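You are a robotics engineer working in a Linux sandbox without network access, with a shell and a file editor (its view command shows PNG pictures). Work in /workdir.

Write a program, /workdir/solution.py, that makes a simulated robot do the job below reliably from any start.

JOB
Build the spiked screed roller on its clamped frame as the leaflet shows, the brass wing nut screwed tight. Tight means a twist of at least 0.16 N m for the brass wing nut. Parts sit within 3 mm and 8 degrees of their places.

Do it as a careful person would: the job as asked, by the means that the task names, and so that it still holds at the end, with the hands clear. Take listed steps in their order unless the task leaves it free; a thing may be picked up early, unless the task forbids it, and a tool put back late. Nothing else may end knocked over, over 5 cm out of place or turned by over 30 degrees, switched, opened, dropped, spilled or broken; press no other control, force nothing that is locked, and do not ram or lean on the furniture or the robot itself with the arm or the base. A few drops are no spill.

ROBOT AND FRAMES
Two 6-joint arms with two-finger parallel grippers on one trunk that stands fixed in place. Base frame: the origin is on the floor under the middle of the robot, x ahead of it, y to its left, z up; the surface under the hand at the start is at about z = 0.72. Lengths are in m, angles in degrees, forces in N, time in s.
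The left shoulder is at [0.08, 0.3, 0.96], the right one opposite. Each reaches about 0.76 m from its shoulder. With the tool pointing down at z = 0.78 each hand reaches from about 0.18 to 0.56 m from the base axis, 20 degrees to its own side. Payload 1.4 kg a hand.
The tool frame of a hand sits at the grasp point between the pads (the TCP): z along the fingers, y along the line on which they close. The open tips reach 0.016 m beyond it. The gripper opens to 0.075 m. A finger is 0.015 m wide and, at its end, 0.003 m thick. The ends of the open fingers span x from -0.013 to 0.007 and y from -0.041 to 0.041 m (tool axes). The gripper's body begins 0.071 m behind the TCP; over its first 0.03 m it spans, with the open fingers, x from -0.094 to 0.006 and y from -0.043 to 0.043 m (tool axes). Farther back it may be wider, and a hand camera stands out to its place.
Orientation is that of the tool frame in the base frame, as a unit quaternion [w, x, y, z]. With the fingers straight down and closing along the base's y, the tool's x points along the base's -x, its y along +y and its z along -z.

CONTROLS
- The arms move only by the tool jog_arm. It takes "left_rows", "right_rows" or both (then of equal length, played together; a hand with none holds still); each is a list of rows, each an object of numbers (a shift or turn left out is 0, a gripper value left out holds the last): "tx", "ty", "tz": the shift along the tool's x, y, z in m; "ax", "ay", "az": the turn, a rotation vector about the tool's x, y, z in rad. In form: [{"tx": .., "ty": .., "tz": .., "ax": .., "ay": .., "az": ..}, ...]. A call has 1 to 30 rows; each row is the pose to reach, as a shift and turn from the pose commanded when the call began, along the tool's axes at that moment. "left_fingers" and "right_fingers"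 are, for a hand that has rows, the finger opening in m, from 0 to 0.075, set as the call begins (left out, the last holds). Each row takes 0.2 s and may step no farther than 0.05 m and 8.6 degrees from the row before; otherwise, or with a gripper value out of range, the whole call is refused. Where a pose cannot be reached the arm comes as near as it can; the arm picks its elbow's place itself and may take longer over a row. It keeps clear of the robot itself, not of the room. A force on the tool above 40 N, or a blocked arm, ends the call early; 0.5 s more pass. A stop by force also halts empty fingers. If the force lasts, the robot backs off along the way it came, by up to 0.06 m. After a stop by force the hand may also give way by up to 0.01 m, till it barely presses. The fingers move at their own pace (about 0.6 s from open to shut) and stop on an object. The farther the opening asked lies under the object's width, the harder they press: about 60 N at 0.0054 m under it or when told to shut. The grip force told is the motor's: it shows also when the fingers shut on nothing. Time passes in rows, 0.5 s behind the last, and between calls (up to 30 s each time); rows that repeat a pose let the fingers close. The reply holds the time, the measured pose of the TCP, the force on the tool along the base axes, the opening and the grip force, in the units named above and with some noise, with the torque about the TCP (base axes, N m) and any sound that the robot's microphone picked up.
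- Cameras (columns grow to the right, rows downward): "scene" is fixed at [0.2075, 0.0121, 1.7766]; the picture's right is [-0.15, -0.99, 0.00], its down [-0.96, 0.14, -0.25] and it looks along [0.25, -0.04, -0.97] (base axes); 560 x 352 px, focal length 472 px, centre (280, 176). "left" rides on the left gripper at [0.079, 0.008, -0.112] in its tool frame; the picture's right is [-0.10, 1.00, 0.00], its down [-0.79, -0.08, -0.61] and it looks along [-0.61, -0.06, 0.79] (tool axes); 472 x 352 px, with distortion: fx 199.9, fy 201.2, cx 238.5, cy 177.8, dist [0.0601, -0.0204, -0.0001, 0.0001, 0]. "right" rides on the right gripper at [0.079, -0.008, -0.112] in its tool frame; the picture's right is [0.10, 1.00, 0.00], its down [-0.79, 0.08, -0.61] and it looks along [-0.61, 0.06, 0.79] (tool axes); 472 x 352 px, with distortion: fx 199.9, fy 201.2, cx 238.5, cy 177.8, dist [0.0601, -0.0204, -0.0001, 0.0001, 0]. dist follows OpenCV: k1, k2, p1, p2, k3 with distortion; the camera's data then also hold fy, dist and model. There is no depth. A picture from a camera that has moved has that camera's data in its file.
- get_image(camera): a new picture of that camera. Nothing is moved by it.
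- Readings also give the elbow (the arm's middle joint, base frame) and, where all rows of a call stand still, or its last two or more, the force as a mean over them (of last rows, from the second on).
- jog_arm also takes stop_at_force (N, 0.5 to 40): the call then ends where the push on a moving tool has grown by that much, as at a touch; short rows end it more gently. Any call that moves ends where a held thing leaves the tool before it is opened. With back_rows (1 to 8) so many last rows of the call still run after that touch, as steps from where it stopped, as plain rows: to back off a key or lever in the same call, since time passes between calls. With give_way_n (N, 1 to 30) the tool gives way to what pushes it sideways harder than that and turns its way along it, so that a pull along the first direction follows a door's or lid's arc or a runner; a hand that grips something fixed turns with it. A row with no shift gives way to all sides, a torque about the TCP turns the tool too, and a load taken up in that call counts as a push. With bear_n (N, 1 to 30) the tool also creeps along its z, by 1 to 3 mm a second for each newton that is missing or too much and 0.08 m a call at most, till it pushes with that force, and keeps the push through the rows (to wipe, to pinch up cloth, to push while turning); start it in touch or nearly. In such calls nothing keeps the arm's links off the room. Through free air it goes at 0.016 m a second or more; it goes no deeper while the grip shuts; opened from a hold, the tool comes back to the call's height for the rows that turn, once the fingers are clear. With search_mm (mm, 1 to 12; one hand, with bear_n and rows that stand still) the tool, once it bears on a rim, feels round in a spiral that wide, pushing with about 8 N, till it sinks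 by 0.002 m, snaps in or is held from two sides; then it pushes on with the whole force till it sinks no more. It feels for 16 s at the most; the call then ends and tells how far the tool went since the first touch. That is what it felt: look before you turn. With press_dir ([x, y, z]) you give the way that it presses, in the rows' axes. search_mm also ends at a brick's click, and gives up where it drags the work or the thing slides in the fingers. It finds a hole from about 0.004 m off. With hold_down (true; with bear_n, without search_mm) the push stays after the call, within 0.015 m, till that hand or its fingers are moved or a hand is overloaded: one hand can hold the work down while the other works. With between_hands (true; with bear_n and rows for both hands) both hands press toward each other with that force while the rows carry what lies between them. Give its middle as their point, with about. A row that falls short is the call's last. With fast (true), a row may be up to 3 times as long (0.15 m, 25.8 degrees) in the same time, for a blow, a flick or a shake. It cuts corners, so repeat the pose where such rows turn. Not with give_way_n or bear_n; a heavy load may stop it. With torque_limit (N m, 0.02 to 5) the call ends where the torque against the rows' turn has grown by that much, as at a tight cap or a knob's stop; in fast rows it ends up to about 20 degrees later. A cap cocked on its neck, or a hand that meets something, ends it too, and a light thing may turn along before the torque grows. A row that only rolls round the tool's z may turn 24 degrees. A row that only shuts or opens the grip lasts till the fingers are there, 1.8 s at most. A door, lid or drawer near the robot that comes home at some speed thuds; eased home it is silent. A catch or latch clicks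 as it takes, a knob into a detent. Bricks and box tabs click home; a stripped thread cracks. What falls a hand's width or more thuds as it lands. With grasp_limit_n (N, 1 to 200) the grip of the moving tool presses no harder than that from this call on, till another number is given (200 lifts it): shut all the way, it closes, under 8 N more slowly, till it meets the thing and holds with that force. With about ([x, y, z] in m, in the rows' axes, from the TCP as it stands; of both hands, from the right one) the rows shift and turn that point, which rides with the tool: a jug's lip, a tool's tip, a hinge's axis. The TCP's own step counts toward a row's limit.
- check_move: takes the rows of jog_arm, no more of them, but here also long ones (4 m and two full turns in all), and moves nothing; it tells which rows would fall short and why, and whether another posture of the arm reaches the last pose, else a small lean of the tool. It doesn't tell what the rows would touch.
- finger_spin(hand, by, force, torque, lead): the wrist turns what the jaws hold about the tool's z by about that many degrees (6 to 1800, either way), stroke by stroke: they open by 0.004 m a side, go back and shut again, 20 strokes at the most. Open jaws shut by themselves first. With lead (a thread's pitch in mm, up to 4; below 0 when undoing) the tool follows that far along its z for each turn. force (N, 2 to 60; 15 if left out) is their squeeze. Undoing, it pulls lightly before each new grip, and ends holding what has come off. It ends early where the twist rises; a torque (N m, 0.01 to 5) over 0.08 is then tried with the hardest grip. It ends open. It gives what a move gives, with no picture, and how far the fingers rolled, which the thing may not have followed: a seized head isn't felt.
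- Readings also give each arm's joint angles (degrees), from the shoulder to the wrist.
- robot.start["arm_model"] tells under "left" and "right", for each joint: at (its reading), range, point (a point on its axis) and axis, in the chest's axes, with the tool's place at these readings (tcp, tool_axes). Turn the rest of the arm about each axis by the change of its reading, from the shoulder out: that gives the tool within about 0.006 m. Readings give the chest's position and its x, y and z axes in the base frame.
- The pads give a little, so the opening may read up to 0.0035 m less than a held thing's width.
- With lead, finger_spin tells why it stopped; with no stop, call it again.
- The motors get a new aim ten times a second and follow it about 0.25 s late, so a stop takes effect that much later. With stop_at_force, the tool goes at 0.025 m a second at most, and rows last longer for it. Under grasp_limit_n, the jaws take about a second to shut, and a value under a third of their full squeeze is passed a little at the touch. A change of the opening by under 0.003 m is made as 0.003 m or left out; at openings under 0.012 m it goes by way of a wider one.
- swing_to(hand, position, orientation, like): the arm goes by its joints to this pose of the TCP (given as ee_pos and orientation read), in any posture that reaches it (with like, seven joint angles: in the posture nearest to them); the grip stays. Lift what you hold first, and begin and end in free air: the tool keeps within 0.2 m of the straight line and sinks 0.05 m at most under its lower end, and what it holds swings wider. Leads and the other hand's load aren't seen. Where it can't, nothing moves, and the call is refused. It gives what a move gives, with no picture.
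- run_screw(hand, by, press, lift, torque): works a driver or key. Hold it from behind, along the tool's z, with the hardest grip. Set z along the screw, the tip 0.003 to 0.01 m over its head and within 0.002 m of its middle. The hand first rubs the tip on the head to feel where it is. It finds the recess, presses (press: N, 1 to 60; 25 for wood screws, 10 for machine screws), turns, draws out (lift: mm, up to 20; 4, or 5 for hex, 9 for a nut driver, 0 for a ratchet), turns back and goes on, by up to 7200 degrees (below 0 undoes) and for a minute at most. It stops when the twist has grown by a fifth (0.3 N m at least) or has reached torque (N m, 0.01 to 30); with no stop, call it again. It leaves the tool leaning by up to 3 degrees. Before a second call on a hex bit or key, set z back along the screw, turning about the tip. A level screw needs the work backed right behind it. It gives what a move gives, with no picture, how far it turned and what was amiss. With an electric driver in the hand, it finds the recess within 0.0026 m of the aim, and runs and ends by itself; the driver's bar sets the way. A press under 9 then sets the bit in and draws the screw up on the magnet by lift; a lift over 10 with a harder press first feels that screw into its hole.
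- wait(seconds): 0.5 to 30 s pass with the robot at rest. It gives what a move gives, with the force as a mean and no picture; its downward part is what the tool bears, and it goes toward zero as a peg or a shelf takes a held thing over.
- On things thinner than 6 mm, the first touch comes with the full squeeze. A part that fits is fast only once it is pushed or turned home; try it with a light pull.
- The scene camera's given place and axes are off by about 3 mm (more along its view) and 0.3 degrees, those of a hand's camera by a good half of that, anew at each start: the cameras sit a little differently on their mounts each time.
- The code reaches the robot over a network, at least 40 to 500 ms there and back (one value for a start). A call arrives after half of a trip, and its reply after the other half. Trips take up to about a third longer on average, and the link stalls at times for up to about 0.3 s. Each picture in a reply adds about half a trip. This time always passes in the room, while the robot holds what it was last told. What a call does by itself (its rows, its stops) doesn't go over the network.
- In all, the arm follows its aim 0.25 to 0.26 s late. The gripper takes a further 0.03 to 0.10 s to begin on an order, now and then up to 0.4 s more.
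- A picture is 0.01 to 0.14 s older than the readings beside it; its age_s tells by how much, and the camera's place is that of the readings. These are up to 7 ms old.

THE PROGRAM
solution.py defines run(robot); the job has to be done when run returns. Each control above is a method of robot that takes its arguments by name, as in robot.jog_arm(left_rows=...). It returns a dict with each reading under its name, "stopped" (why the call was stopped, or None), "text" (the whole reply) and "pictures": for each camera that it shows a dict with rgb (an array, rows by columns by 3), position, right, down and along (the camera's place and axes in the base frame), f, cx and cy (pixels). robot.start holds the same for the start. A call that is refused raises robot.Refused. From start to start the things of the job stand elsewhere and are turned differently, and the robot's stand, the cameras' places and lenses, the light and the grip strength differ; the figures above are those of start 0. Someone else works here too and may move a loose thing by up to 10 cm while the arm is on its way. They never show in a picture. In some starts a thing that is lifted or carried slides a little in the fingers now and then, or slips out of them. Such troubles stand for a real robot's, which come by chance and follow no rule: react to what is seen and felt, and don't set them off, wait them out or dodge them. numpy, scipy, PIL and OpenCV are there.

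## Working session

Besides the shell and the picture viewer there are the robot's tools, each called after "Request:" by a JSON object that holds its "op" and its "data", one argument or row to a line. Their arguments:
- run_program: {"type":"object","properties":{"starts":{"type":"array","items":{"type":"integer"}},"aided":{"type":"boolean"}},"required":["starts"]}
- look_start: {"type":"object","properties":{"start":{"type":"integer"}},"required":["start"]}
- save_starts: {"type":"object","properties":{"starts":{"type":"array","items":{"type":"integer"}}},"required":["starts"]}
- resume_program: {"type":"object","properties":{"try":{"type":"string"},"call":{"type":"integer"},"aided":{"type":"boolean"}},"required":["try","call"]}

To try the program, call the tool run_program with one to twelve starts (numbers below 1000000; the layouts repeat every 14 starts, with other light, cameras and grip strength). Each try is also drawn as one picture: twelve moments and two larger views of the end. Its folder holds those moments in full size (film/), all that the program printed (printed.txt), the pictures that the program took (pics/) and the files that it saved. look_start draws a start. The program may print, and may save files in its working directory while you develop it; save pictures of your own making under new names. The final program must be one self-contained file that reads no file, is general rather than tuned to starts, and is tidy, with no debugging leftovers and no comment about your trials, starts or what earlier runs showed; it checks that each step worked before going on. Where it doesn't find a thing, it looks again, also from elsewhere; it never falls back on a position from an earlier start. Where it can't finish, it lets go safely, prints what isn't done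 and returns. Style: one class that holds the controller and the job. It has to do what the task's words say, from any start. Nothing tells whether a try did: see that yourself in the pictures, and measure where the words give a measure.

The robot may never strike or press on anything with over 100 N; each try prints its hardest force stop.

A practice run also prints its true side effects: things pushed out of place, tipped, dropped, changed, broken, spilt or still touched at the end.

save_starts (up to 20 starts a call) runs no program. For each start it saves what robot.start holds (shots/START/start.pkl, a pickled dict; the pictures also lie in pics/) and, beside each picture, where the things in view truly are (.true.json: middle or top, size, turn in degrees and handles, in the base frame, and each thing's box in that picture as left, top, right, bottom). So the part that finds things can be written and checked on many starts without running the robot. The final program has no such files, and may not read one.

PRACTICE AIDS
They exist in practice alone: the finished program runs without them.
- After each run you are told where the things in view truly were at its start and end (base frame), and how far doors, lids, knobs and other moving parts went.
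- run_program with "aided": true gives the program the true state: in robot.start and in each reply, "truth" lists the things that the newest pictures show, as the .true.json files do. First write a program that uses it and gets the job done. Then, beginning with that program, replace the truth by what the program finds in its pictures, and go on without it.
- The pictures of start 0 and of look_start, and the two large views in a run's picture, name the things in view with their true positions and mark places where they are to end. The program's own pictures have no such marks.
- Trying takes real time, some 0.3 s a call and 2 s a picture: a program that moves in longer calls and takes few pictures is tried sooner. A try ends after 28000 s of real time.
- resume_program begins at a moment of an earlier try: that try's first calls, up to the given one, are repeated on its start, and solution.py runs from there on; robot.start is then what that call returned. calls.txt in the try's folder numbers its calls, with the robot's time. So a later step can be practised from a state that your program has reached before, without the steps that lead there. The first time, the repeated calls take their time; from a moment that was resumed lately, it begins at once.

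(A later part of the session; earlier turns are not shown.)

```bash
cd /workdir; cat src/a_base.py src/b_shapes.py
```

```text
"""Builds the spiked screed roller on its clamped frame and tightens the wing nut.

The arms are first calibrated against the parts on the table. Each part is then found by fitting
its outline to camera pictures, taken with a tilted hand, measured in the fingers and felt onto
the axle. Lengths are in m; angles are in rad unless they are written with DEG.
"""
import itertools
from types import SimpleNamespace as Record

import cv2
import numpy as np
from scipy import ndimage
from scipy.optimize import least_squares
from scipy.spatial.transform import Rotation

DEG = np.pi / 180
X, Y, Z = np.eye(3)
TABLE = 0.72
CHEST_FRONT = 0.115
HANDS = ("left", "right")
SIDE = {"left": 1, "right": -1}


# ---------------------------------------------------------------- geometry

def spin(axis, angle):
    """Rotation matrices about the x, y or z axis (0, 1, 2)."""
    angle = np.asarray(angle, float)
    i, j = (axis + 1) % 3, (axis + 2) % 3
    R = np.zeros(angle.shape + (3, 3))
    R[..., axis, axis] = 1
    R[..., i, i] = R[..., j, j] = np.cos(angle)
    R[..., j, i] = np.sin(angle)
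    R[..., i, j] = -R[..., j, i]
    return R


def turned(vector):
    return Rotation.from_rotvec(vector).as_matrix()


def turn_vector(R):
    return Rotation.from_matrix(R).as_rotvec()


def apply(R, v):
    return (R @ np.asarray(v, float)[..., None])[..., 0]


def back(R):
    return np.swapaxes(R, -1, -2)


def length(v):
    return np.linalg.norm(v, axis=-1)


def apart(a, b):
    """Distance as seen from above."""
    return length(np.asarray(a)[..., :2] - np.asarray(b)[..., :2])


def bearing(v):
    return np.arctan2(v[..., 1], v[..., 0])


def heading(yaw):
    return spin(2, yaw)[..., 0]


def wrap(angle, period=2 * np.pi):
    return (angle + period / 2) % period - period / 2


def at_height(p, z):
    return np.array([p[0], p[1], z])


def tool(yaw, tilt):
    """Tool axes with level jaws, the fingers pointing `tilt` from straight down toward `yaw`."""
    return spin(2, yaw) @ spin(1, np.pi - np.asarray(tilt))


def tool_yaw(R):
    return bearing(R[..., 1]) - np.pi / 2


def tool_tilt(R):
    return np.arctan2(-R[..., 2, 0], -R[..., 2, 2])


def between(start, end, step, turn_step=7 * DEG):
    """Poses on the straight way from one pose to another, without the first."""
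    (p, R), (p1, R1) = start, end
    w = turn_vector(R.T @ R1)
    n = int(max(length(p1 - p) / step, length(w) / turn_step)) + 1
    share = np.arange(1, n + 1)[:, None] / n
    return p + share * (p1 - p), R @ turned(share * w)


# ---------------------------------------------------------------- the arms

SHOULDER = {hand: np.array([0.06, 0.3 * SIDE[hand], 0.96]) for hand in HANDS}
JOINT_AXES = (2, 1, 1, 1, 0, 2)
LINKS = np.array([[0.02, 0, 0], [0, 0, 0.264], [-0.06, 0, 0.245], [0, 0, 0.074], [0, 0, 0], [0.044, 0, 0.1663]])
LOWEST = np.array([-148, -88, 14, -88, -88, -118]) * DEG
HIGHEST = np.array([148, 118, 175, 88, 88, 118]) * DEG
STIFFNESS = np.array([65, 65, 65, 8, 8, 10])

# An arm's errors: joint offsets, sag per N m, play, the mount's turn and shift, the camera's turn and shift.
ERROR_UNIT = np.repeat([DEG, DEG, DEG, DEG, 0.001, DEG, 0.001], [6, 6, 6, 3, 3, 3, 3])
ERROR_MEAN = ERROR_UNIT * np.r_[0, 0.6, 0, 0, 0, 0, 0, 0.04, 0.04, 0.33, 0.6, 0, 0, 0.03, 0, 0.08, 0.12, 0,
                                0.2, -1.0, 0, np.zeros(9)]
ERROR_SPREAD = ERROR_UNIT * np.r_[1.5, 1.5, 1.5, 4, 2, 2.5, 0, 0.05, 0.06, 0.2, 0.5, 0, 0, 0.04, 0.04, 0.15, 0.1, 0,
                                  0.5, 0.5, 0, 20, 8, 8, 0.2, 0.2, 0.2, 2, 2, 2]


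def forward(hand, q):
    """The tool's position and axes, and a point on and the direction of each joint's axis."""
    p, R = SHOULDER[hand] + np.zeros(q.shape[:-1] + (3,)), np.eye(3)
    points, axes = [], []
    for j, axis in enumerate(JOINT_AXES):
        R = R @ spin(axis, q[..., j])
        points.append(p)
        axes.append(R[..., axis])
        p = p + R @ LINKS[j]
    return p, R, np.stack(points, -2), np.stack(axes, -2)


def inverse(hand, p, R):
    """The joint angles of a pose, and how far the tightest joint is from its limit (below 0: out of reach)."""
    wrist = p - R @ LINKS[5] - SHOULDER[hand]
    swing = bearing(wrist)
    M = spin(2, -swing) @ R
    pitch = np.arctan2(M[..., 0, 2], M[..., 2, 2]) % (2 * np.pi)
    out = length(wrist[..., :2]) - LINKS[0, 0] - LINKS[3, 2] * np.sin(pitch)
    up = wrist[..., 2] - LINKS[3, 2] * np.cos(pitch)
    upper, fore = length(LINKS[1:3])
    cosine = (out ** 2 + up ** 2 - upper ** 2 - fore ** 2) / (2 * upper * fore)
    bend = np.arccos(np.clip(cosine, -1, 1))
    shoulder = np.arctan2(out, up) - np.arctan2(fore * np.sin(bend), upper + fore * np.cos(bend))
    elbow = bend + np.arctan2(-LINKS[2, 0], LINKS[2, 2])
    q = np.stack([swing, shoulder, elbow, pitch - shoulder - elbow, -np.arcsin(np.clip(M[..., 1, 2], -1, 1)),
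                  np.arctan2(M[..., 1, 0], M[..., 1, 1])], -1)
    margins = np.minimum(q - LOWEST, HIGHEST - q)
    margins[..., 2] = np.minimum(margins[..., 2], 3 * (0.995 - cosine))
    return q, margins.min(-1)


def joint_load(hand, q):
    """Roughly the torque of the arm's weight on each joint."""
    _, R, points, axes = forward(hand, q)
    masses = ((points[..., 1:3, :].mean(-2), 12, 1), (points[..., 2:4, :].mean(-2), 10, 2),
              (points[..., 4, :], 5, 3), (points[..., 4, :] + 0.06 * R[..., 2], 8, 5))
    return sum((np.cross(centre[..., None, :] - points, -weight * Z) * axes).sum(-1) * (np.arange(6) <= last)
               for centre, weight, last in masses)


def strained(hand, pose, point, force, twist=0.0):
    """Where to send the soft arm so that, if it is held at `pose`, it pushes on the point with just this force and twist."""
    p, R = pose
    _, _, points, axes = forward(hand, inverse(hand, p, R)[0])
    give = (np.cross(axes, point - points) @ force + twist * axes[:, 2]) / STIFFNESS
    return p + give @ np.cross(axes, p - points), turned(give @ axes) @ R


def corrected(hand, errors, q, p, R, load=None):
    """The true pose of something on the hand that is read as (p, R) at the joint angles q."""
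    load = joint_load(hand, q) if load is None else load
    p0, R0 = forward(hand, q)[:2]
    p1, R1 = forward(hand, q + errors[:6] + errors[6:12] * load + errors[12:18] * np.tanh(load / 0.05))[:2]
    mount = turned(errors[18:21])
    A = mount @ R1 @ back(R0)
    return SHOULDER[hand] + errors[21:24] + apply(mount, p1 - SHOULDER[hand]) + apply(A, p - p0), A @ R


def corrected_camera(hand, errors, q, p, R, load=None):
    p, R = corrected(hand, errors, q, p, R, load)
    return p + R @ errors[27:30], R @ turned(errors[24:27])


# ---------------------------------------------------------------- cameras

def make_view(camera, picture, q, opening):
    """A hand camera's picture with its lens, its pose as read, and the joint angles behind that pose."""
    u, _, vt = np.linalg.svd(np.array([picture["right"], picture["down"], picture["along"]], float).T)
    p, R = np.array(picture["position"], float), u @ vt
    return Record(camera=camera, rgb=np.asarray(picture["rgb"]), read=(p, R), p=p, R=R, q=q, opening=opening,
                  focal=np.array([picture["f"], picture.get("fy") or picture["f"]]),
                  middle=np.array([picture["cx"], picture["cy"]]),
                  lens=np.array(picture.get("dist", np.zeros(5)), float))


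def through_lens(view, local):
    depth = np.maximum(local[..., 2], 0.01)
    x, y = local[..., 0] / depth, local[..., 1] / depth
    k1, k2, p1, p2, k3 = view.lens
    r2 = np.minimum(x * x + y * y, 2.6)
    gain = 1 + r2 * (k1 + r2 * (k2 + r2 * k3))
    return np.stack([x * gain + 2 * p1 * x * y + p2 * (r2 + 2 * x * x),
                     y * gain + 2 * p2 * x * y + p1 * (r2 + 2 * y * y)], -1) * view.focal + view.middle


def project(view, points):
    return through_lens(view, (points - view.p) @ view.R)


def on_level(view, pixels, z):
    """Where the lines of sight through the pixels meet the height z."""
    K = np.array([[view.focal[0], 0, view.middle[0]], [0, view.focal[1], view.middle[1]], [0, 0, 1]])
    flat = cv2.undistortPoints(np.reshape(pixels, (-1, 1, 2)).astype(float), K, view.lens)[:, 0]
    rays = np.c_[flat, np.ones(len(flat))] @ view.R.T
    return view.p + rays * (z - view.p[2]) / np.minimum(rays[:, 2:], -1e-3)


def sample(image, pixels):
    """The image's values at a two-dimensional array of pixel positions; zero outside it."""
    return cv2.remap(image, np.asarray(pixels, np.float32), None, cv2.INTER_LINEAR)


# Survey poses: swing about the shoulder, distance from it, height, tilt, aim to the side, roll.
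SURVEY = ((-30, 0.25, 1.10, 35, -35, -35), (-30, 0.35, 1.02, 50, 0, -35), (-30, 0.45, 1.02, 50, -35, -35),
          (-30, 0.44, 1.02, 22, -35, -35), (-20, 0.33, 1.02, 12, 0, 0), (0, 0.44, 1.02, 22, 35, -35),
          (0, 0.35, 1.02, 35, 0, 35), (0, 0.44, 1.02, 22, -35, 35), (20, 0.33, 1.02, 12, 0, 0),
          (30, 0.45, 1.02, 35, 0, 35), (30, 0.45, 1.02, 50, 35, 35), (30, 0.35, 1.02, 35, 0, 0),
          (30, 0.25, 1.02, 50, 35, 35), (30, 0.25, 1.10, 35, 0, 35))


# ---------------------------------------------------------------- shapes

def circle(radius, z, count=28, start=0.0, span=None):
    angles = start + (np.arange(count) * 2 * np.pi / count if span is None else np.linspace(0, span, count))
    return radius * heading(angles) + z * Z


def cylinder(radius, bottom, top, count=28, start=0.0):
    return np.vstack([circle(radius, z, count, start) for z in (bottom, top)])


def hexagon(across_flats, z):
    return circle(across_flats / np.sqrt(3), z, 6, 30 * DEG)


def box(*values):
    """All combinations of these values; for two each of x, y and z, the corners of a box."""
    return np.array(list(itertools.product(*values)), float)


def lying(piece, z):
    """A piece made along z, laid along x at the height z."""
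    return piece[:, [2, 0, 1]] + z * Z


def ring_pieces():
    wedge = np.vstack([circle(0.018, z, 6, -30 * DEG, 60 * DEG) for z in (0, 0.016)]
                      + [hexagon(across, z)[[0, 5]] for across, z in
                         ((0.0232, 0), (0.0208, 0.002), (0.0208, 0.014), (0.0232, 0.016))])
    spike = np.vstack([circle(0.002, 0.017, 6), circle(0.0006, 0.029, 6)])
    return ([wedge @ spin(2, a).T for a in np.arange(6) * 60 * DEG]
            + [lying(spike, z) @ spin(2, a).T for z in (0.004, 0.012) for a in np.arange(18) * 20 * DEG])


def solid(*groups, tint=0):
    """A shape made of groups of convex pieces; the outline of each group shows in a picture."""
    return [Record(pieces=pieces, tint=tint) for pieces in groups]


def washer(radius, height):
    return solid([cylinder(radius, 0, height)], [circle(radius, height)], [circle(0.0045, height, 16)])


def nut_pieces():
    oval = (circle(1, 0, 16) * [0.0114, 0.0058, 0]) @ spin(2, 57 * DEG).T + [0.012, 0.0107, 0]
    wing = np.vstack([oval + side * 0.0015 * Z for side in (-1, 1)])[:, [0, 2, 1]]
    return [cylinder(0.008, 0, 0.0105), wing, wing * [-1, 1, 1]]


def finger(opening, side):
    """Points on a finger in tool axes. It is a wedge, flat toward the camera and thickest on that side."""
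    z = np.array([0.016, 0.006, -0.004, -0.014, -0.024, -0.033, -0.041, -0.049, -0.061])[:, None]
    edge, thin, thick = (np.interp(-z, (-0.016, 0.024, 0.04, 0.049), values) for values in
                         ((-0.012, -0.049, -0.071, -0.094), (0.003, 0.01, 0.014, 0.015), (0.003, 0.02, 0.026, 0.028)))
    share = np.linspace(0, 1, 5)
    return np.vstack([np.dstack(np.broadcast_arrays(edge + share * (0.005 - edge), side * (opening / 2 + y), z)).reshape(-1, 3)
                      for y in (0, thin + share * (thick - thin))])


# A part's origin is the middle of its foot. The frame's is on the table under the axle, with x toward the handle.
AXLE_TIP, AXLE_SHOULDER, BLOCK_HEIGHT, LEAFLET_LEAN = 0.215, 0.042, 0.014, 30 * DEG
HEIGHT = {"ring": 0.016, "disc": 0.012, "collar": 0.010, "core": 0.128, "nut": 0.021}
TIP, CORE_TOP = TABLE + AXLE_TIP, TABLE + AXLE_SHOULDER + HEIGHT["disc"] + HEIGHT["core"]
SHAPES = {
    "ring": solid(ring_pieces(), tint=1) + solid([hexagon(0.0215, HEIGHT["ring"])]),
    "disc": washer(0.02, HEIGHT["disc"]),
    "collar": washer(0.009, HEIGHT["collar"]),
    "core": solid([np.vstack([hexagon(0.02, 0), hexagon(0.02, HEIGHT["core"])])], [hexagon(0.02, HEIGHT["core"])],
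                  [circle(0.0045, HEIGHT["core"], 16)]),
    "nut": solid(nut_pieces(), tint=2) + solid(nut_pieces()),
    "frame": solid([box((-0.02, 0.08), (-0.04, 0.04), (0.006,))], [cylinder(0.004, AXLE_SHOULDER, AXLE_TIP, 16)],
                   [cylinder(0.004, 0.04, 0.1, 16) + 0.068 * X], [lying(cylinder(0.013, 0.1, 0.21, 16), 0.114)]),
}


# ---------------------------------------------------------------- fitting shapes to pictures

def blueness(rgb):
    level = np.log(rgb.astype(np.float32) + 10)
    return level[..., 2] - level[..., 0]


def brassiness(rgb):
    """Yellow, or the white of its glare."""
    return (rgb[..., 1].astype(np.float32) - 195).clip(0) / 85 - blueness(rgb)


def edge_field(rgb, blur, tint, zoom=1):
    """At each pixel a vector for the edge there, of length 0 to 1.

    With a tint (1: blue, 2: brass) it points away from that colour. Otherwise it has no sign, so its angle is doubled.
    """
    image = (blueness, brassiness)[tint - 1](rgb) if tint else np.log(rgb.astype(np.float32) + 25)
    image = cv2.GaussianBlur(cv2.resize(image, None, fx=zoom, fy=zoom, interpolation=cv2.INTER_CUBIC), (0, 0), blur * zoom)
    scale = zoom * np.hypot(blur, 0.8) / 8
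    gx, gy = cv2.Sobel(image, -1, 1, 0, scale=scale), cv2.Sobel(image, -1, 0, 1, scale=scale)
    if tint:
        return -np.dstack([gx, gy]) / (np.hypot(gx, gy) + 0.15)[..., None]
    size = np.sqrt((gx * gx + gy * gy).mean(-1))
    return np.dstack([(gx * gx - gy * gy).mean(-1), 2 * (gx * gy).mean(-1)]) / (size * (size + 0.07) + 1e-6)[..., None]


def paint(mask, pixels):
    cv2.fillConvexPoly(mask, cv2.convexHull(np.round(pixels * 16).astype(np.int32)), 1, cv2.LINE_8, 4)


def clear_pixels(view):
    """1 where the picture is not covered by its own gripper or by the robot's chest."""
    rows, columns = view.rgb.shape[:2]
    coarse = np.dstack(np.meshgrid(np.arange(2, columns, 4), np.arange(2, rows, 4)))
    chest = False
    for z in (0.88, 0.92, 0.96):
        if view.p[2] > z:
            x, y, _ = on_level(view, coarse, z).T
            chest = chest | (x < CHEST_FRONT) & (abs(y) < 0.36)
    covered = cv2.resize((np.zeros(len(coarse.reshape(-1, 2)), np.uint8) | chest).reshape(coarse.shape[:2]), (columns, rows))
    p, R = forward(view.camera, view.q)[:2]
    for piece in (finger(view.opening, 1), finger(view.opening, -1), box((-0.1, 0.006), (-0.05, 0.05), (-0.06, -0.09))):
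        paint(covered, through_lens(view, (piece @ R.T + p - view.read[0]) @ view.read[1]))
    covered[[0, -1]] = covered[:, [0, -1]] = 1
    return 1 - cv2.dilate(covered, np.ones((7, 7), np.uint8)).astype(np.float32)


def outline(view, pieces, p, R, most=200):
    """Points on the outline of a group of pieces in this view, and the outward direction at each."""
    images = [project(view, piece @ R.T + p).clip(-300, 900) for piece in pieces]
    hulls = [cv2.convexHull(image.astype(np.float32), returnPoints=False)[:, 0] for image in images]
    a, b = (np.vstack([piece[np.roll(hull, k)] for piece, hull in zip(pieces, hulls)]) for k in (0, -1))
    ends = np.cumsum(length(project(view, a @ R.T + p) - project(view, b @ R.T + p)).clip(0.2, 600))
    share = np.interp(np.arange(0.1, ends[-1]), np.r_[0, ends], np.arange(len(ends) + 1))
    edge = share.astype(int)
    points = a[edge] + (share - edge)[:, None] * (b - a)[edge]
    pixels = project(view, points @ R.T + p)
    along = project(view, (points + 0.01 * (b - a)[edge]) @ R.T + p) - pixels
    outward = along[:, ::-1] * [1, -1] / (length(along)[:, None] + 1e-12)
    outer = np.arange(len(points))
    if len(pieces) > 1:
        corner = np.vstack(images).min(0) - 2
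        union = np.zeros(((np.vstack(images).max(0) - corner + 2) * 4).astype(int)[::-1], np.uint8)
        for image in images:
            paint(union, (image - corner) * 4)
        outer = outer[sample(union, (pixels + 0.5 * outward - corner)[None, :30000] * 4)[0] == 0]
    chosen = outer[np.linspace(0, len(outer) - 1, min(most, len(outer))).astype(int)]
    return points[chosen], outward[chosen]


def matcher(view, shape, p, R, blur, reach):
    """For poses near (p, R), a function that tells how well the shape's outlines lie on the picture's edges.

    Also gives the share of the outlines that is in sight.
    """
    tints = sorted({group.tint for group in shape})
    points, wanted = [], []
    for group in shape:
        on, outward = outline(view, group.pieces, p, R)
        vectors = np.zeros((len(on), len(tints), 2))
        vectors[:, tints.index(group.tint)] = heading(bearing(outward) * (1 if group.tint else 2))[:, :2]
        points.append(on)
        wanted.append(vectors / np.sqrt(max(len(on), 1)))
    points, wanted = np.vstack(points), np.vstack(wanted)
    pixels = project(view, points @ R.T + p)
    seen = sample(view.clear, pixels[None])[0] > 0.5
    if seen.sum() < 8:
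        return None, 0.0
    points, pixels, wanted = points[seen], pixels[seen], wanted[seen].ravel() / length(wanted[seen]).sum()
    margin = 3 * blur + 3 + reach * view.focal[0] / length(p - view.p)
    low, high = (pixels.min(0) - margin).clip(0).astype(int), (pixels.max(0) + margin).astype(int)
    field = np.dstack([edge_field(view.rgb[low[1]:high[1], low[0]:high[0]], blur, tint, 2) for tint in tints])

    def match(ps, Rs):
        local = points @ back(view.R.T @ Rs) + ((ps - view.p) @ view.R)[:, None]
        return sample(field, (through_lens(view, local) - low) * 2 + 0.5).reshape(len(ps), -1) @ wanted

    return match, seen.mean()


def freedom(shifts, turns=(), lever=(0, 0, 0)):
    """The ways in which a fit may change a pose; each vector is as long as the change that is to be expected.

    `lever` leads from the point that the turns are about to the shape's origin.
    """
    return np.array([np.r_[v, 0, 0, 0] for v in shifts] + [np.r_[np.cross(v, lever), v] for v in turns])


def fit(views, shape, p, R, ways, blurs=(1.3, 0.5), stiffness=0.003):
    """The pose near (p, R) at which the shape best fits the views, with a score from 0 to 1."""
    chance = np.random.default_rng(0)
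    mean, scatter = np.zeros(len(ways)), np.eye(len(ways))
    best = Record(p=p, R=R, score=0.0, seen=0.0)
    reach = 2.5 * length(ways[:, :3]).max() + 0.06 * length(ways[:, 3:]).max()
    for blur in blurs:
        matchers = [m for m in (matcher(view, shape, best.p, best.R, blur, reach) for view in views) if m[0]]
        if not matchers:
            break
        weights = np.array([seen for _, seen in matchers])
        for _ in range(5):
            trials = mean + chance.standard_normal((40 * len(ways), len(ways))) @ np.linalg.cholesky(scatter).T
            trials[0] = mean
            changes = trials @ ways
            ps, Rs = p + changes[:, :3], turned(changes[:, 3:]) @ R
            scores = weights @ [match(ps, Rs) for match, _ in matchers] / weights.sum()
            leaders = trials[np.argsort(stiffness * (trials ** 2).sum(1) - scores)[:5 * len(ways)]]
            mean, scatter = leaders.mean(0), 0.1 * scatter + 1.2 * np.atleast_2d(np.cov(leaders.T))
        change = mean @ ways
        best = Record(p=p + change[:3], R=turned(change[3:]) @ R, score=scores.max(), seen=weights.max())
        scatter = 4 * scatter + 0.01 * np.eye(len(ways))
    return best
```

```bash
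cd /workdir; cat src/b_spots.py src/b_ways.py
```

```text
# ---------------------------------------------------------------- finding things on the table

CELL = 0.002
GRID = np.dstack(np.meshgrid(np.arange(0.04, 0.86, CELL), np.arange(-0.7, 0.7, CELL), [0.0], indexing="ij")).astype(np.float32)


def from_above(view, z):
    """The picture laid onto the level z as a map, and how finely it shows each cell (0: not at all)."""
    local = ((GRID + z * Z - view.p) @ view.R).astype(np.float32)
    pixels = through_lens(view, local)
    distance = length(local)
    fineness = view.focal[0] / distance * np.sqrt(max(view.p[2] - z, 0) / distance) / 500
    return sample(view.rgb, pixels), sample(view.clear, pixels) * (local[..., 2] > 0.4 * distance) * np.minimum(fineness, 1.5)


def above_usual(image, rgb):
    """How far a colour measure exceeds its usual value, which is that of the bare table."""
    return (image - np.median(image[rgb[..., 1] > 0][::17])).clip(0) * (rgb[..., 1] > 0)


def cell_offsets(reach):
    """The places of the cells of a filter with this reach."""
    steps = np.arange(-int(reach / CELL) - 1, int(reach / CELL) + 2) * CELL
    return np.dstack(np.meshgrid(steps, steps, [0], indexing="ij"))


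def band(inner, outer):
    """A filter that takes the mean over a circular band, and the direction of each of its cells."""
    offsets = cell_offsets(outer)
    kernel = np.clip(np.minimum(length(offsets) - inner, outer - length(offsets)) / CELL + 0.5, 0, 1)
    return (kernel / kernel.sum()).astype(np.float32), bearing(offsets).astype(np.float32)


def standing_out(image, size):
    """What rises above its surroundings and is smaller than `size`."""
    return cv2.morphologyEx(image, cv2.MORPH_TOPHAT, np.ones((int(size / CELL) | 1,) * 2, np.uint8))


def roundness(rgb, radius):
    """How well the edges around each cell follow a circle."""
    kernel, angles = band(radius - CELL / 2, radius + CELL / 2)
    field = edge_field(rgb, 0.6, 0)
    return cv2.filter2D(field[..., 1], -1, kernel * np.sin(2 * angles)) - cv2.filter2D(field[..., 0], -1, kernel * np.cos(2 * angles))


def round_cue(radius, weight):
    """The cue of a round face with a bore in it."""
    return lambda rgb: roundness(rgb, radius) + weight * roundness(rgb, 0.0045)


def oblong_cue(long, wide):
    """How well the edges around each cell follow an oblong of this size, whichever way it is turned."""
    offsets = cell_offsets(np.hypot(long, wide) / 2)

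    def cue(rgb):
        field, best = edge_field(rgb, 0.6, 0), 0
        for yaw in np.linspace(0, np.pi, 8 + int(long / 0.008), endpoint=False):
            along, across, _ = np.moveaxis(abs(offsets @ spin(2, yaw)) - [long / 2, wide / 2, 0], -1, 0)
            kernel = (1 - abs(np.maximum(along, across)) / (1.5 * CELL)).clip(0) * np.sign(along - across)
            best = np.maximum(best, cv2.filter2D(field @ [-np.cos(2 * yaw), np.sin(2 * yaw)], -1, kernel / abs(kernel).sum()))
        return best

    return cue


def ring_cue(rgb):
    return cv2.filter2D(standing_out(cv2.blur(above_usual(blueness(rgb), rgb), (3, 3)), 0.08).clip(0, 0.8), -1, band(0.008, 0.024)[0])


def nut_cue(rgb):
    """Brass, or its glare, in a small patch with bare table around it."""
    level = np.log(rgb.astype(np.float32) + 10)
    brass = above_usual(np.minimum(level[..., 0], level[..., 1] + 0.05) - level[..., 2], rgb).clip(0, 0.8)
    bright, dark = (above_usual(sign * level[..., 1], rgb) for sign in (1, -1))
    patch = np.maximum(standing_out(brass, 0.024), 0.5 * standing_out(bright, 0.024))
    around = 0.8 * brass + 0.25 * (bright + dark).clip(0, 0.4)
    return cv2.filter2D(patch, -1, band(-1, 0.017)[0]) - cv2.filter2D(around, -1, band(0.025, 0.031)[0])


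def handle_cue(rgb):
    level = np.log(rgb.astype(np.float32) + 10)
    return (level[..., 0] - level[..., 1] - 0.15).clip(0, 0.5)


def evidence(views, height, cue):
    """A map of how strongly the views agree that the cue shows at this height over each cell."""
    total, weights = np.zeros(GRID.shape[:2], np.float32), 0.3
    for view in views:
        rgb, weight = from_above(view, TABLE + height)
        if weight.any():
            weight = cv2.erode(weight, np.ones((9, 9), np.uint8)) ** 2
            total, weights = total + weight * cue(rgb), weights + weight
    return total / weights


def peaks(field, most, least, spacing=0.015):
    """The table positions of a map's highest summits."""
    summits = (field >= cv2.dilate(field, np.ones((int(2 * spacing / CELL) | 1,) * 2, np.uint8))) & (field > least)
    return GRID[summits][np.argsort(-field[summits])[:most]] + TABLE * Z


def nearest_views(views, p, most):
    """The views that show the place p most finely."""
    def fineness(view):
        around = project(view, p + circle(0.015, 0.008, 6))
        in_front = (p - view.p) @ view.R[:, 2] > 0.4 * length(p - view.p)
        return in_front * sample(view.clear, around[None]).mean() ** 2 * view.focal[0] / length(p - view.p)
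    ranked = sorted(((fineness(view), i) for i, view in enumerate(views)), reverse=True)
    return [views[i] for value, i in ranked[:most] if value > 150]


def fit_turning(views, shape, p, rests, spread, tries=2):
    """Fits a shape whose turn about the vertical is unknown, starting from the most promising of these axes."""
    starts = []
    for rest in rests:
        R = rest.R
        matchers = [m for m, _ in (matcher(view, shape, p + rest.offset, R, 0.9, 2 * spread) for view in views) if m]
        ps = p + rest.offset + spread * box(np.linspace(-1.5, 1.5, 7), np.linspace(-1.5, 1.5, 7), (0,))
        scores = sum((match(ps, np.broadcast_to(R, (len(ps), 3, 3))) for match in matchers), np.zeros(len(ps)))
        starts.append((scores.max(), ps[scores.argmax()], R))
    starts.sort(key=lambda start: -start[0])
    ways = freedom([0.5 * spread * X, 0.5 * spread * Y], [5 * DEG * Z])
    return max((fit(views, shape, p, R, ways, (0.9, 0.5)) for _, p, R in starts[:tries]), key=lambda found: found.score)


def resting(kind, tilt, yaws, roll=0, floor=0.0):
    """The axes of a part that rests with this tilt, and the way from its middle on the table to its origin."""
    rests = []
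    for R in spin(2, np.array(yaws) * DEG) @ spin(0, tilt * DEG) @ spin(2, roll * DEG):
        points = np.vstack(SHAPES[kind][0].pieces) @ R.T
        rests.append(Record(R=R, offset=at_height(-R[:, 2] * HEIGHT[kind] / 2, floor - points[:, 2].min())))
    return rests


def guise(kind, height, cue, least, rests):
    """How a part shows: the height above the table at which its cue is clearest, and the least likeness that counts."""
    return Record(kind=kind, height=height, cue=cue, least=least, rests=rests)


NUT_RESTS = sum((resting("nut", tilt, range(0, 360 if tilt else 180, 15), roll)
                 for tilt, roll in ((0, 0), (90, 0), (90, -17), (90, 17), (120, 0))), [])
USUAL = {
    "ring": guise("ring", 0.010, ring_cue, 0.05, resting("ring", 0, range(0, 60, 5))),
    "core": guise("core", BLOCK_HEIGHT + HEIGHT["core"], round_cue(0.0105, 1), 0.09,
                  resting("core", 0, range(0, 60, 10), floor=BLOCK_HEIGHT)),
    "disc": guise("disc", 0.012, round_cue(0.02, 0.5), 0.14, resting("disc", 0, [0])),
    "nut": guise("nut", 0.008, nut_cue, 0.025, NUT_RESTS),
    "collar": guise("collar", 0.010, round_cue(0.009, 0.5), 0.08, resting("collar", 0, [0])),
}
FALLEN = [
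    guise("core", HEIGHT["core"], round_cue(0.0105, 1), 0.09, resting("core", 0, range(0, 60, 10))),
    guise("core", 0.010, oblong_cue(HEIGHT["core"], 0.023), 0.05, resting("core", 90, range(0, 360, 5), 30)),
    guise("disc", 0.020, oblong_cue(0.04, 0.016), 0.05, resting("disc", 90, range(0, 360, 15))),
    guise("collar", 0.009, oblong_cue(0.018, 0.013), 0.05, resting("collar", 90, range(0, 360, 15))),
]
LEAST_SCORE = {"ring": 0.2, "disc": 0.35, "collar": 0.38, "core": 0.28, "nut": 0.26}
HELD_SCORE = {"ring": 0.32, "disc": 0.45, "collar": 0.48, "core": 0.42, "nut": 0.4}
SEATED_SCORE = {"disc": 0.25, "collar": 0.3, "core": 0.28, "nut": 0.3}


def find(views, looks, most, allowed=1.0):
    """The places in the views that are most like parts in this guise, the likeliest first (from 1 on: like enough)."""
    found = []
    field = evidence(views, looks.height, looks.cue) * allowed
    for p in peaks(field, most, 0.05):
        thing = fit_turning(nearest_views(views, p, 4), SHAPES[looks.kind], p, looks.rests, 0.002)
        thing.kind = looks.kind
        thing.likeness = thing.score * field[tuple(np.round((p - GRID[0, 0])[:2] / CELL).astype(int))] / looks.least
        found.append(thing)
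    return sorted(found, key=lambda thing: -thing.likeness)


def find_frame(views):
    """The frame, found by its red handle."""
    field = evidence(views, 0.114, handle_cue)
    offsets = cell_offsets(0.078)
    starts = []
    for R in spin(2, np.arange(0, 180, 5) * DEG):
        along, across, _ = np.moveaxis(abs(offsets @ R), -1, 0)
        bar, around = (along < 0.056) & (across < 0.012), (along < 0.072) & (across < 0.03)
        response = cv2.filter2D(field, -1, (2 * bar / bar.sum() - around / around.sum()).astype(np.float32))
        starts.append((response.max(), peaks(response, 1, -1)[0], R))
    _, handle, R = max(starts, key=lambda start: start[0])
    found = []
    for R in (R, R @ spin(2, np.pi)):
        p = handle - 0.155 * R[:, 0]
        near = nearest_views(views, p + 0.1 * Z, 12)
        for spread, blurs in ((0.005, (3, 1.5)), (0.0015, (1.0, 0.5))):
            frame = fit(near, SHAPES["frame"], p, R, freedom([spread * X, spread * Y], [6 * spread * Z]), blurs)
            p, R = frame.p, frame.R
        found.append(frame)
    return max(found, key=lambda frame: frame.score)


def find_leaflet(views, frame):
    """The middle of the lower edge of the leaflet that leans behind the frame."""
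    near = nearest_views(views, frame.p + 0.25 * frame.R[:, 0], 12)
    ways = freedom([0.008 * frame.R[:, 0]], [6 * DEG * Z])
    edge = max((fit(near, solid([box((0,), (-0.12, 0.06), (0,))]), frame.p + ahead * frame.R[:, 0], frame.R, ways, (2, 1))
                for ahead in (0.23, 0.25, 0.27)), key=lambda found: found.score)
    sides = solid(*([box((0,), (y,), (0, 0.12)) @ spin(1, LEAFLET_LEAN).T] for y in (-0.215, 0.215)))
    ways = freedom([0.012 * edge.R[:, 1]])
    return max((fit(near, sides, edge.p + aside * edge.R[:, 1], edge.R, ways, (2,)) for aside in np.arange(-0.18, 0.2, 0.03)),
               key=lambda found: found.score)


# ---------------------------------------------------------------- calibration

def rough_rings(views):
    """About where the rings lie, from views whose cameras may be some degrees off."""
    field = cv2.GaussianBlur(evidence(views, USUAL["ring"].height, ring_cue), (0, 0), 0.012 / CELL)
    best = peaks(field, 5, 0.1, 0.04)
    if len(best) < 3:
        raise RuntimeError("the rings are not in sight")
    return peaks(field * (apart(GRID, np.median(best, 0)) < 0.4), 8, 0.4 * field.max(), 0.04)


def adjust(errors, marks, sightings, softness):
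    """Bundle adjustment: the errors and landmarks that best explain the sightings (view, landmark, pixel)."""
    sets = {}
    for camera in errors:
        own = [s for s in sightings if s[0].camera == camera]
        if own:
            views, indices, pixels = zip(*own)
            q = np.array([view.q for view in views])
            sets[camera] = Record(lens=views[0], q=q, indices=list(indices), pixels=np.array(pixels),
                                  p=np.array([view.read[0] for view in views]), R=np.array([view.read[1] for view in views]),
                                  load=joint_load(camera, q))

    def unpack(x):
        found = dict(zip(errors, ERROR_MEAN + ERROR_SPREAD * x[:60].reshape(2, 30)))
        return found, marks + np.c_[x[60:].reshape(-1, 2) * 0.05, np.zeros(len(marks))]

    def residuals(x):
        found, points = unpack(x)
        out = [x]
        for camera, s in sets.items():
            p, R = corrected_camera(camera, found[camera], s.q, s.p, s.R, s.load)
            miss = (through_lens(s.lens, apply(back(R), points[s.indices] - p)) - s.pixels) / softness
            size = (miss ** 2).sum(-1, keepdims=True) / 4 + 1e-9
            out.append((miss * np.sqrt(np.log1p(size) / size)).ravel())
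        return np.concatenate(out)

    start = [(errors[camera] - ERROR_MEAN) / np.maximum(ERROR_SPREAD, 1e-9) for camera in errors]
    return unpack(least_squares(residuals, np.r_[np.ravel(start), np.zeros(2 * len(marks))], ftol=1e-4, max_nfev=15).x)


def sighting(view, shape, p, R, spread):
    """Where a known thing's origin shows in one view, or None if it does not show well."""
    ray = (p - view.p) / length(p - view.p)
    across = np.cross(ray, view.R[:, 1])
    across *= spread / length(across)
    found = fit([view], shape, p, R, freedom([across, np.cross(ray, across)]))
    return project(view, found.p) if found.seen > 0.85 and found.score > 0.1 else None


# ---------------------------------------------------------------- keeping clear

def hand_balls(hand, opening):
    """Balls (x, y, z, radius) in tool axes that stand for the fingers, palm, wrist and camera."""
    balls = [(*point, 0) for side in (-1, 1) for point in finger(opening, side)]
    balls += [(x, y, -0.07, 0.009) for x in np.linspace(-0.087, -0.003, 6) for y in np.linspace(-0.036, 0.036, 5)]
    balls += [(-0.08, 0, -0.088, 0.019)] + [(-0.044, 0, z, 0.031) for z in (-0.1, -0.12, -0.14, -0.16, -0.18)]
    balls += [(x, 0, -0.121, 0.009) for x in (0, 0.02, 0.04, 0.06)] + [(0.084, 0.008 * SIDE[hand], -0.119, 0.016)]
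    return np.array(balls)


def arm_balls(hand, q):
    """The centres of balls that stand for the forearm and the wrist's motors."""
    _, _, points, axes = forward(hand, q)
    elbow, wrist, bend = (points[:, j, None] for j in (2, 3, 4))
    return np.hstack([wrist + np.linspace(0, 0.7, 7)[:, None] * (elbow - wrist), (wrist + bend) / 2,
                      bend - np.array([[0], [0.03], [0.055]]) * axes[:, 4, None]])


def box_distance(points, low, high):
    outside = np.maximum(low - points, points - high)
    return length(outside.clip(0)) + outside.max(-1).clip(None, 0)


RADIUS = {"ring": 0.029, "disc": 0.02, "collar": 0.009, "core": 0.012, "nut": 0.02}
OWN_STRETCH = 0.3  # to either side of the frame, the table holds only the things of this job


def upright(thing):
    return thing.R[2, 2] > 0.9


def middle_of(thing):
    return thing.p + thing.R[:, 2] * HEIGHT[thing.kind] / 2


def posts_of(thing):
    """Upright cylinders (x, y, radius, bottom, top) that enclose a loose part."""
    radius, height = RADIUS[thing.kind], HEIGHT[thing.kind]
    if upright(thing):
        return [(*thing.p[:2], radius, TABLE, thing.p[2] + height)]
    return [(*(thing.p + s * thing.R[:, 2])[:2], radius, TABLE, TABLE + 2 * min(radius, thing.p[2] - TABLE))
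            for s in np.linspace(0.3 * min(height, 0.02), height - 0.3 * min(height, 0.02), 2 + int(height / 0.02))]


def posts_of_frame(frame):
    """Upright cylinders that enclose the plate, the clamp, the riser and the handle."""
    along = [(0.005, 0.045, 0, 0.006), (0.055, 0.045, 0, 0.006), (0.035, 0.026, 0, 0.028), (0.068, 0.005, 0, 0.112),
             (0.078, 0.006, 0.1, 0.118), (0.09, 0.006, 0.108, 0.119)]
    along += [(x, 0.013, 0.101, 0.127) for x in np.linspace(0.105, 0.203, 9)]
    return [(*(frame.p + x * frame.R[:, 0])[:2], radius, TABLE + bottom, TABLE + top) for x, radius, bottom, top in along]


def post_distance(points, posts):
    across = np.hypot(points[..., :1] - posts[:, 0], points[..., 1:2] - posts[:, 1]) - posts[:, 2]
    up = np.maximum(posts[:, 3] - points[..., 2:], points[..., 2:] - posts[:, 4])
    return (np.hypot(across.clip(0), up.clip(0)) + np.maximum(across, up).clip(None, 0)).min(-1)


def body_distance(points):
    """How far points are from the space about its stand, chest and shoulders that the robot keeps its hands out of."""
    return np.minimum.reduce([box_distance(points, np.array([-1, -0.434, 0]), np.array([0.168, 0.434, 0.855])),
                              box_distance(points, np.array([-1, -0.2, 0]), np.array([CHEST_FRONT, 0.2, 0.96])),
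                              post_distance(points, np.array([(*p[:2], 0.06, 0, 1.018) for p in SHOULDER.values()]))])


def spots_among(frame, things):
    """A grid of spots over the stretch of table that these things lie on."""
    x, y, _ = ((np.array([frame.p] + [thing.p for thing in things]) - frame.p) @ frame.R).T
    y = y.clip(0.03 - OWN_STRETCH, OWN_STRETCH - 0.03)
    return frame.p + box(np.linspace(x.min(), x.max(), 20), np.linspace(y.min(), y.max(), 26), (0,)) @ frame.R.T


def strain(room):
    """What it costs to use poses with this much room; infinite where they cannot be used."""
    cost = (((0.025 - room.things) / 0.012).clip(0) ** 2 + ((15 * DEG - room.joints) / (8 * DEG)).clip(0) ** 2
            + ((0.016 - room.body) / 0.008).clip(0) ** 2)
    return np.where((room.things > 0.002) & (room.joints > 3 * DEG) & (room.body > -0.01), cost, np.inf)


# ---------------------------------------------------------------- ways to grip

FINGER_CORNERS = np.array([[-0.012, 0, 0.016], [0.005, 0, 0.016]])
WIDTH = {"ring": 0.0565, "disc": 0.038, "collar": 0.0166, "core": 0.019, "nut": 0.002}
WING_SPAN, WING_LEVEL, HUB_WIDTH, HUB_HEIGHT, CORE_GRIP = 0.0384, 0.0168, 0.0147, 0.0105, 0.08
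KEYED = ("core", "ring", "nut")
TILTS = np.array([50, 45, 40, 35, 30, 20, 10, 0, -5, -10, -20, -25]) * DEG


def gripping(point, R, floor):
    """Where tools with these axes stand when their fingertips are around the point and just clear of the floor."""
    pad = np.clip(-0.0035 + tool_tilt(R) / (25 * DEG) * 0.006, -0.0095, 0.0025)[..., None] * X + 0.016 * Z
    p = point - apply(R, pad)
    p[..., 2] = max(floor + 0.002, point[2] - 0.0065) - (R[..., 2, :] @ FINGER_CORNERS.T).min(-1)
    return p


def leaned(R, share=1.0):
    """The tool's axes with the far edge of what it holds raised."""
    return R @ spin(1, -share * 10 * DEG)


def around_hub(foot, R):
    """Where tools with these axes stand when the lowest corner of their fingers is beside the foot of a nut's hub."""
    return foot + 0.001 * heading(tool_yaw(R)) + 0.0022 * Z - R @ FINGER_CORNERS[1]


def stroke(foot, tilt, start, end):
    """The poses of a tool that circles the nut from one yaw to another."""
    R = tool(np.linspace(start, end, int(abs(end - start) / (6.5 * DEG)) + 2), tilt)
    return list(zip(around_hub(foot, R), R))


def turned_over(thing):
    return Record(kind=thing.kind, p=thing.p + thing.R[:, 2] * HEIGHT[thing.kind], R=thing.R @ spin(0, np.pi))


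def grip_styles(thing):
    """The ways to grip a thing, each with the tool's yaws for it and what it is good for.

    "fit": it can go straight onto the axle; "raise": it can be stood up; "shift": it can only be moved.
    A deep grip has the fingertips on the table.
    """
    kind = thing.kind

    def style(use, yaws, point, width, span=0.0, part=thing, deep=False, cost=0.0, tilts=(-90, 90)):
        low, high = tilts
        return Record(use=use, yaws=np.ravel(yaws), tilts=TILTS[(TILTS > low * DEG) & (TILTS < high * DEG)], point=point,
                      width=width, span=span or width, part=part, deep=deep, cost=cost)

    if upright(thing):
        own = bearing(thing.R[:, 0])
        if kind == "core":
            return [style("fit", own + (np.arange(30, 390, 60) + askew) * DEG, thing.p + CORE_GRIP * Z, WIDTH[kind], cost=abs(askew) / 4)
                    for askew in (0, -12, 12)]
        if kind == "nut":
            return [*(style("fit", yaw, thing.p + 0.015 * (Z - heading(yaw)), WIDTH[kind], 0.012, tilts=(24, 46))
                      for yaw in (own, own + np.pi)),
                    style("shift", [own, own + np.pi], thing.p, HUB_WIDTH),
                    style("shift", [own - np.pi / 2, own + np.pi / 2], thing.p + 0.5 * WING_LEVEL * Z, WING_SPAN)]
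        return [style("fit", np.arange(0, 360, 10) * DEG, thing.p, WIDTH[kind])]
    if kind == "nut":
        own = bearing(thing.R[:, 2])
        tips = thing.p + WING_LEVEL * thing.R[:, 2]
        beside = own + np.add.outer([-90, 90], [-8, 0, 8]) * DEG
        styles = [style("shift", beside, thing.p + HUB_HEIGHT / 2 * thing.R[:, 2], HUB_HEIGHT, 0.03),
                  style("shift", [own, own + np.pi], tips, WING_SPAN, deep=True, cost=2, tilts=(-15, 15))]
        if abs(thing.R[2, 2]) < 0.2:
            styles += [style("raise", own, tips, WING_SPAN, deep=True, cost=cost, tilts=(tilt - 1, tilt + 1))
                       for tilt, cost in ((-10, 0), (-5, 1), (-20, 3), (-25, 6))]
        return styles
    styles, width = [], WIDTH[kind] + 0.002 * (kind == "core")
    for part in (thing, turned_over(thing)):
        point = part.p + part.R[:, 2] * min(HEIGHT[kind] / 2, 0.055)
        styles += [style(use, bearing(part.R[:, 2]), point, width, part=part, tilts=(-90, -15 if use == "raise" else 90))
                   for use in ("fit" if kind == "core" else "raise", "shift")]
    return styles


def in_hand(thing, p, R):
    """A thing's pose in the axes of a tool at (p, R)."""
    return Record(kind=thing.kind, p=R.T @ (thing.p - p), R=R.T @ thing.R)


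def in_room(held, p, R):
    return Record(kind=held.kind, p=p + R @ held.p, R=R @ held.R)


def landed(thing):
    """How a part that is let go just above the table comes to rest."""
    axis = thing.R[:, 2]
    if axis[2] > 0.72:
        return Record(kind=thing.kind, p=at_height(thing.p, TABLE), R=spin(2, bearing(thing.R[:, 0])))
    rest = resting(thing.kind, 90, [bearing(axis) / DEG + 90], 30 * (thing.kind == "core"))[0]
    return Record(kind=thing.kind, p=at_height(middle_of(thing), TABLE) + rest.offset, R=rest.R)


def effort(start, end):
    """A measure of how long the move from one pose to another is."""
    cosine = ((start[1] * end[1]).sum((-1, -2)) - 1) / 2
    return 2 * length(end[0] - start[0]) + 0.3 * np.arccos(np.clip(cosine, -1, 1))
```

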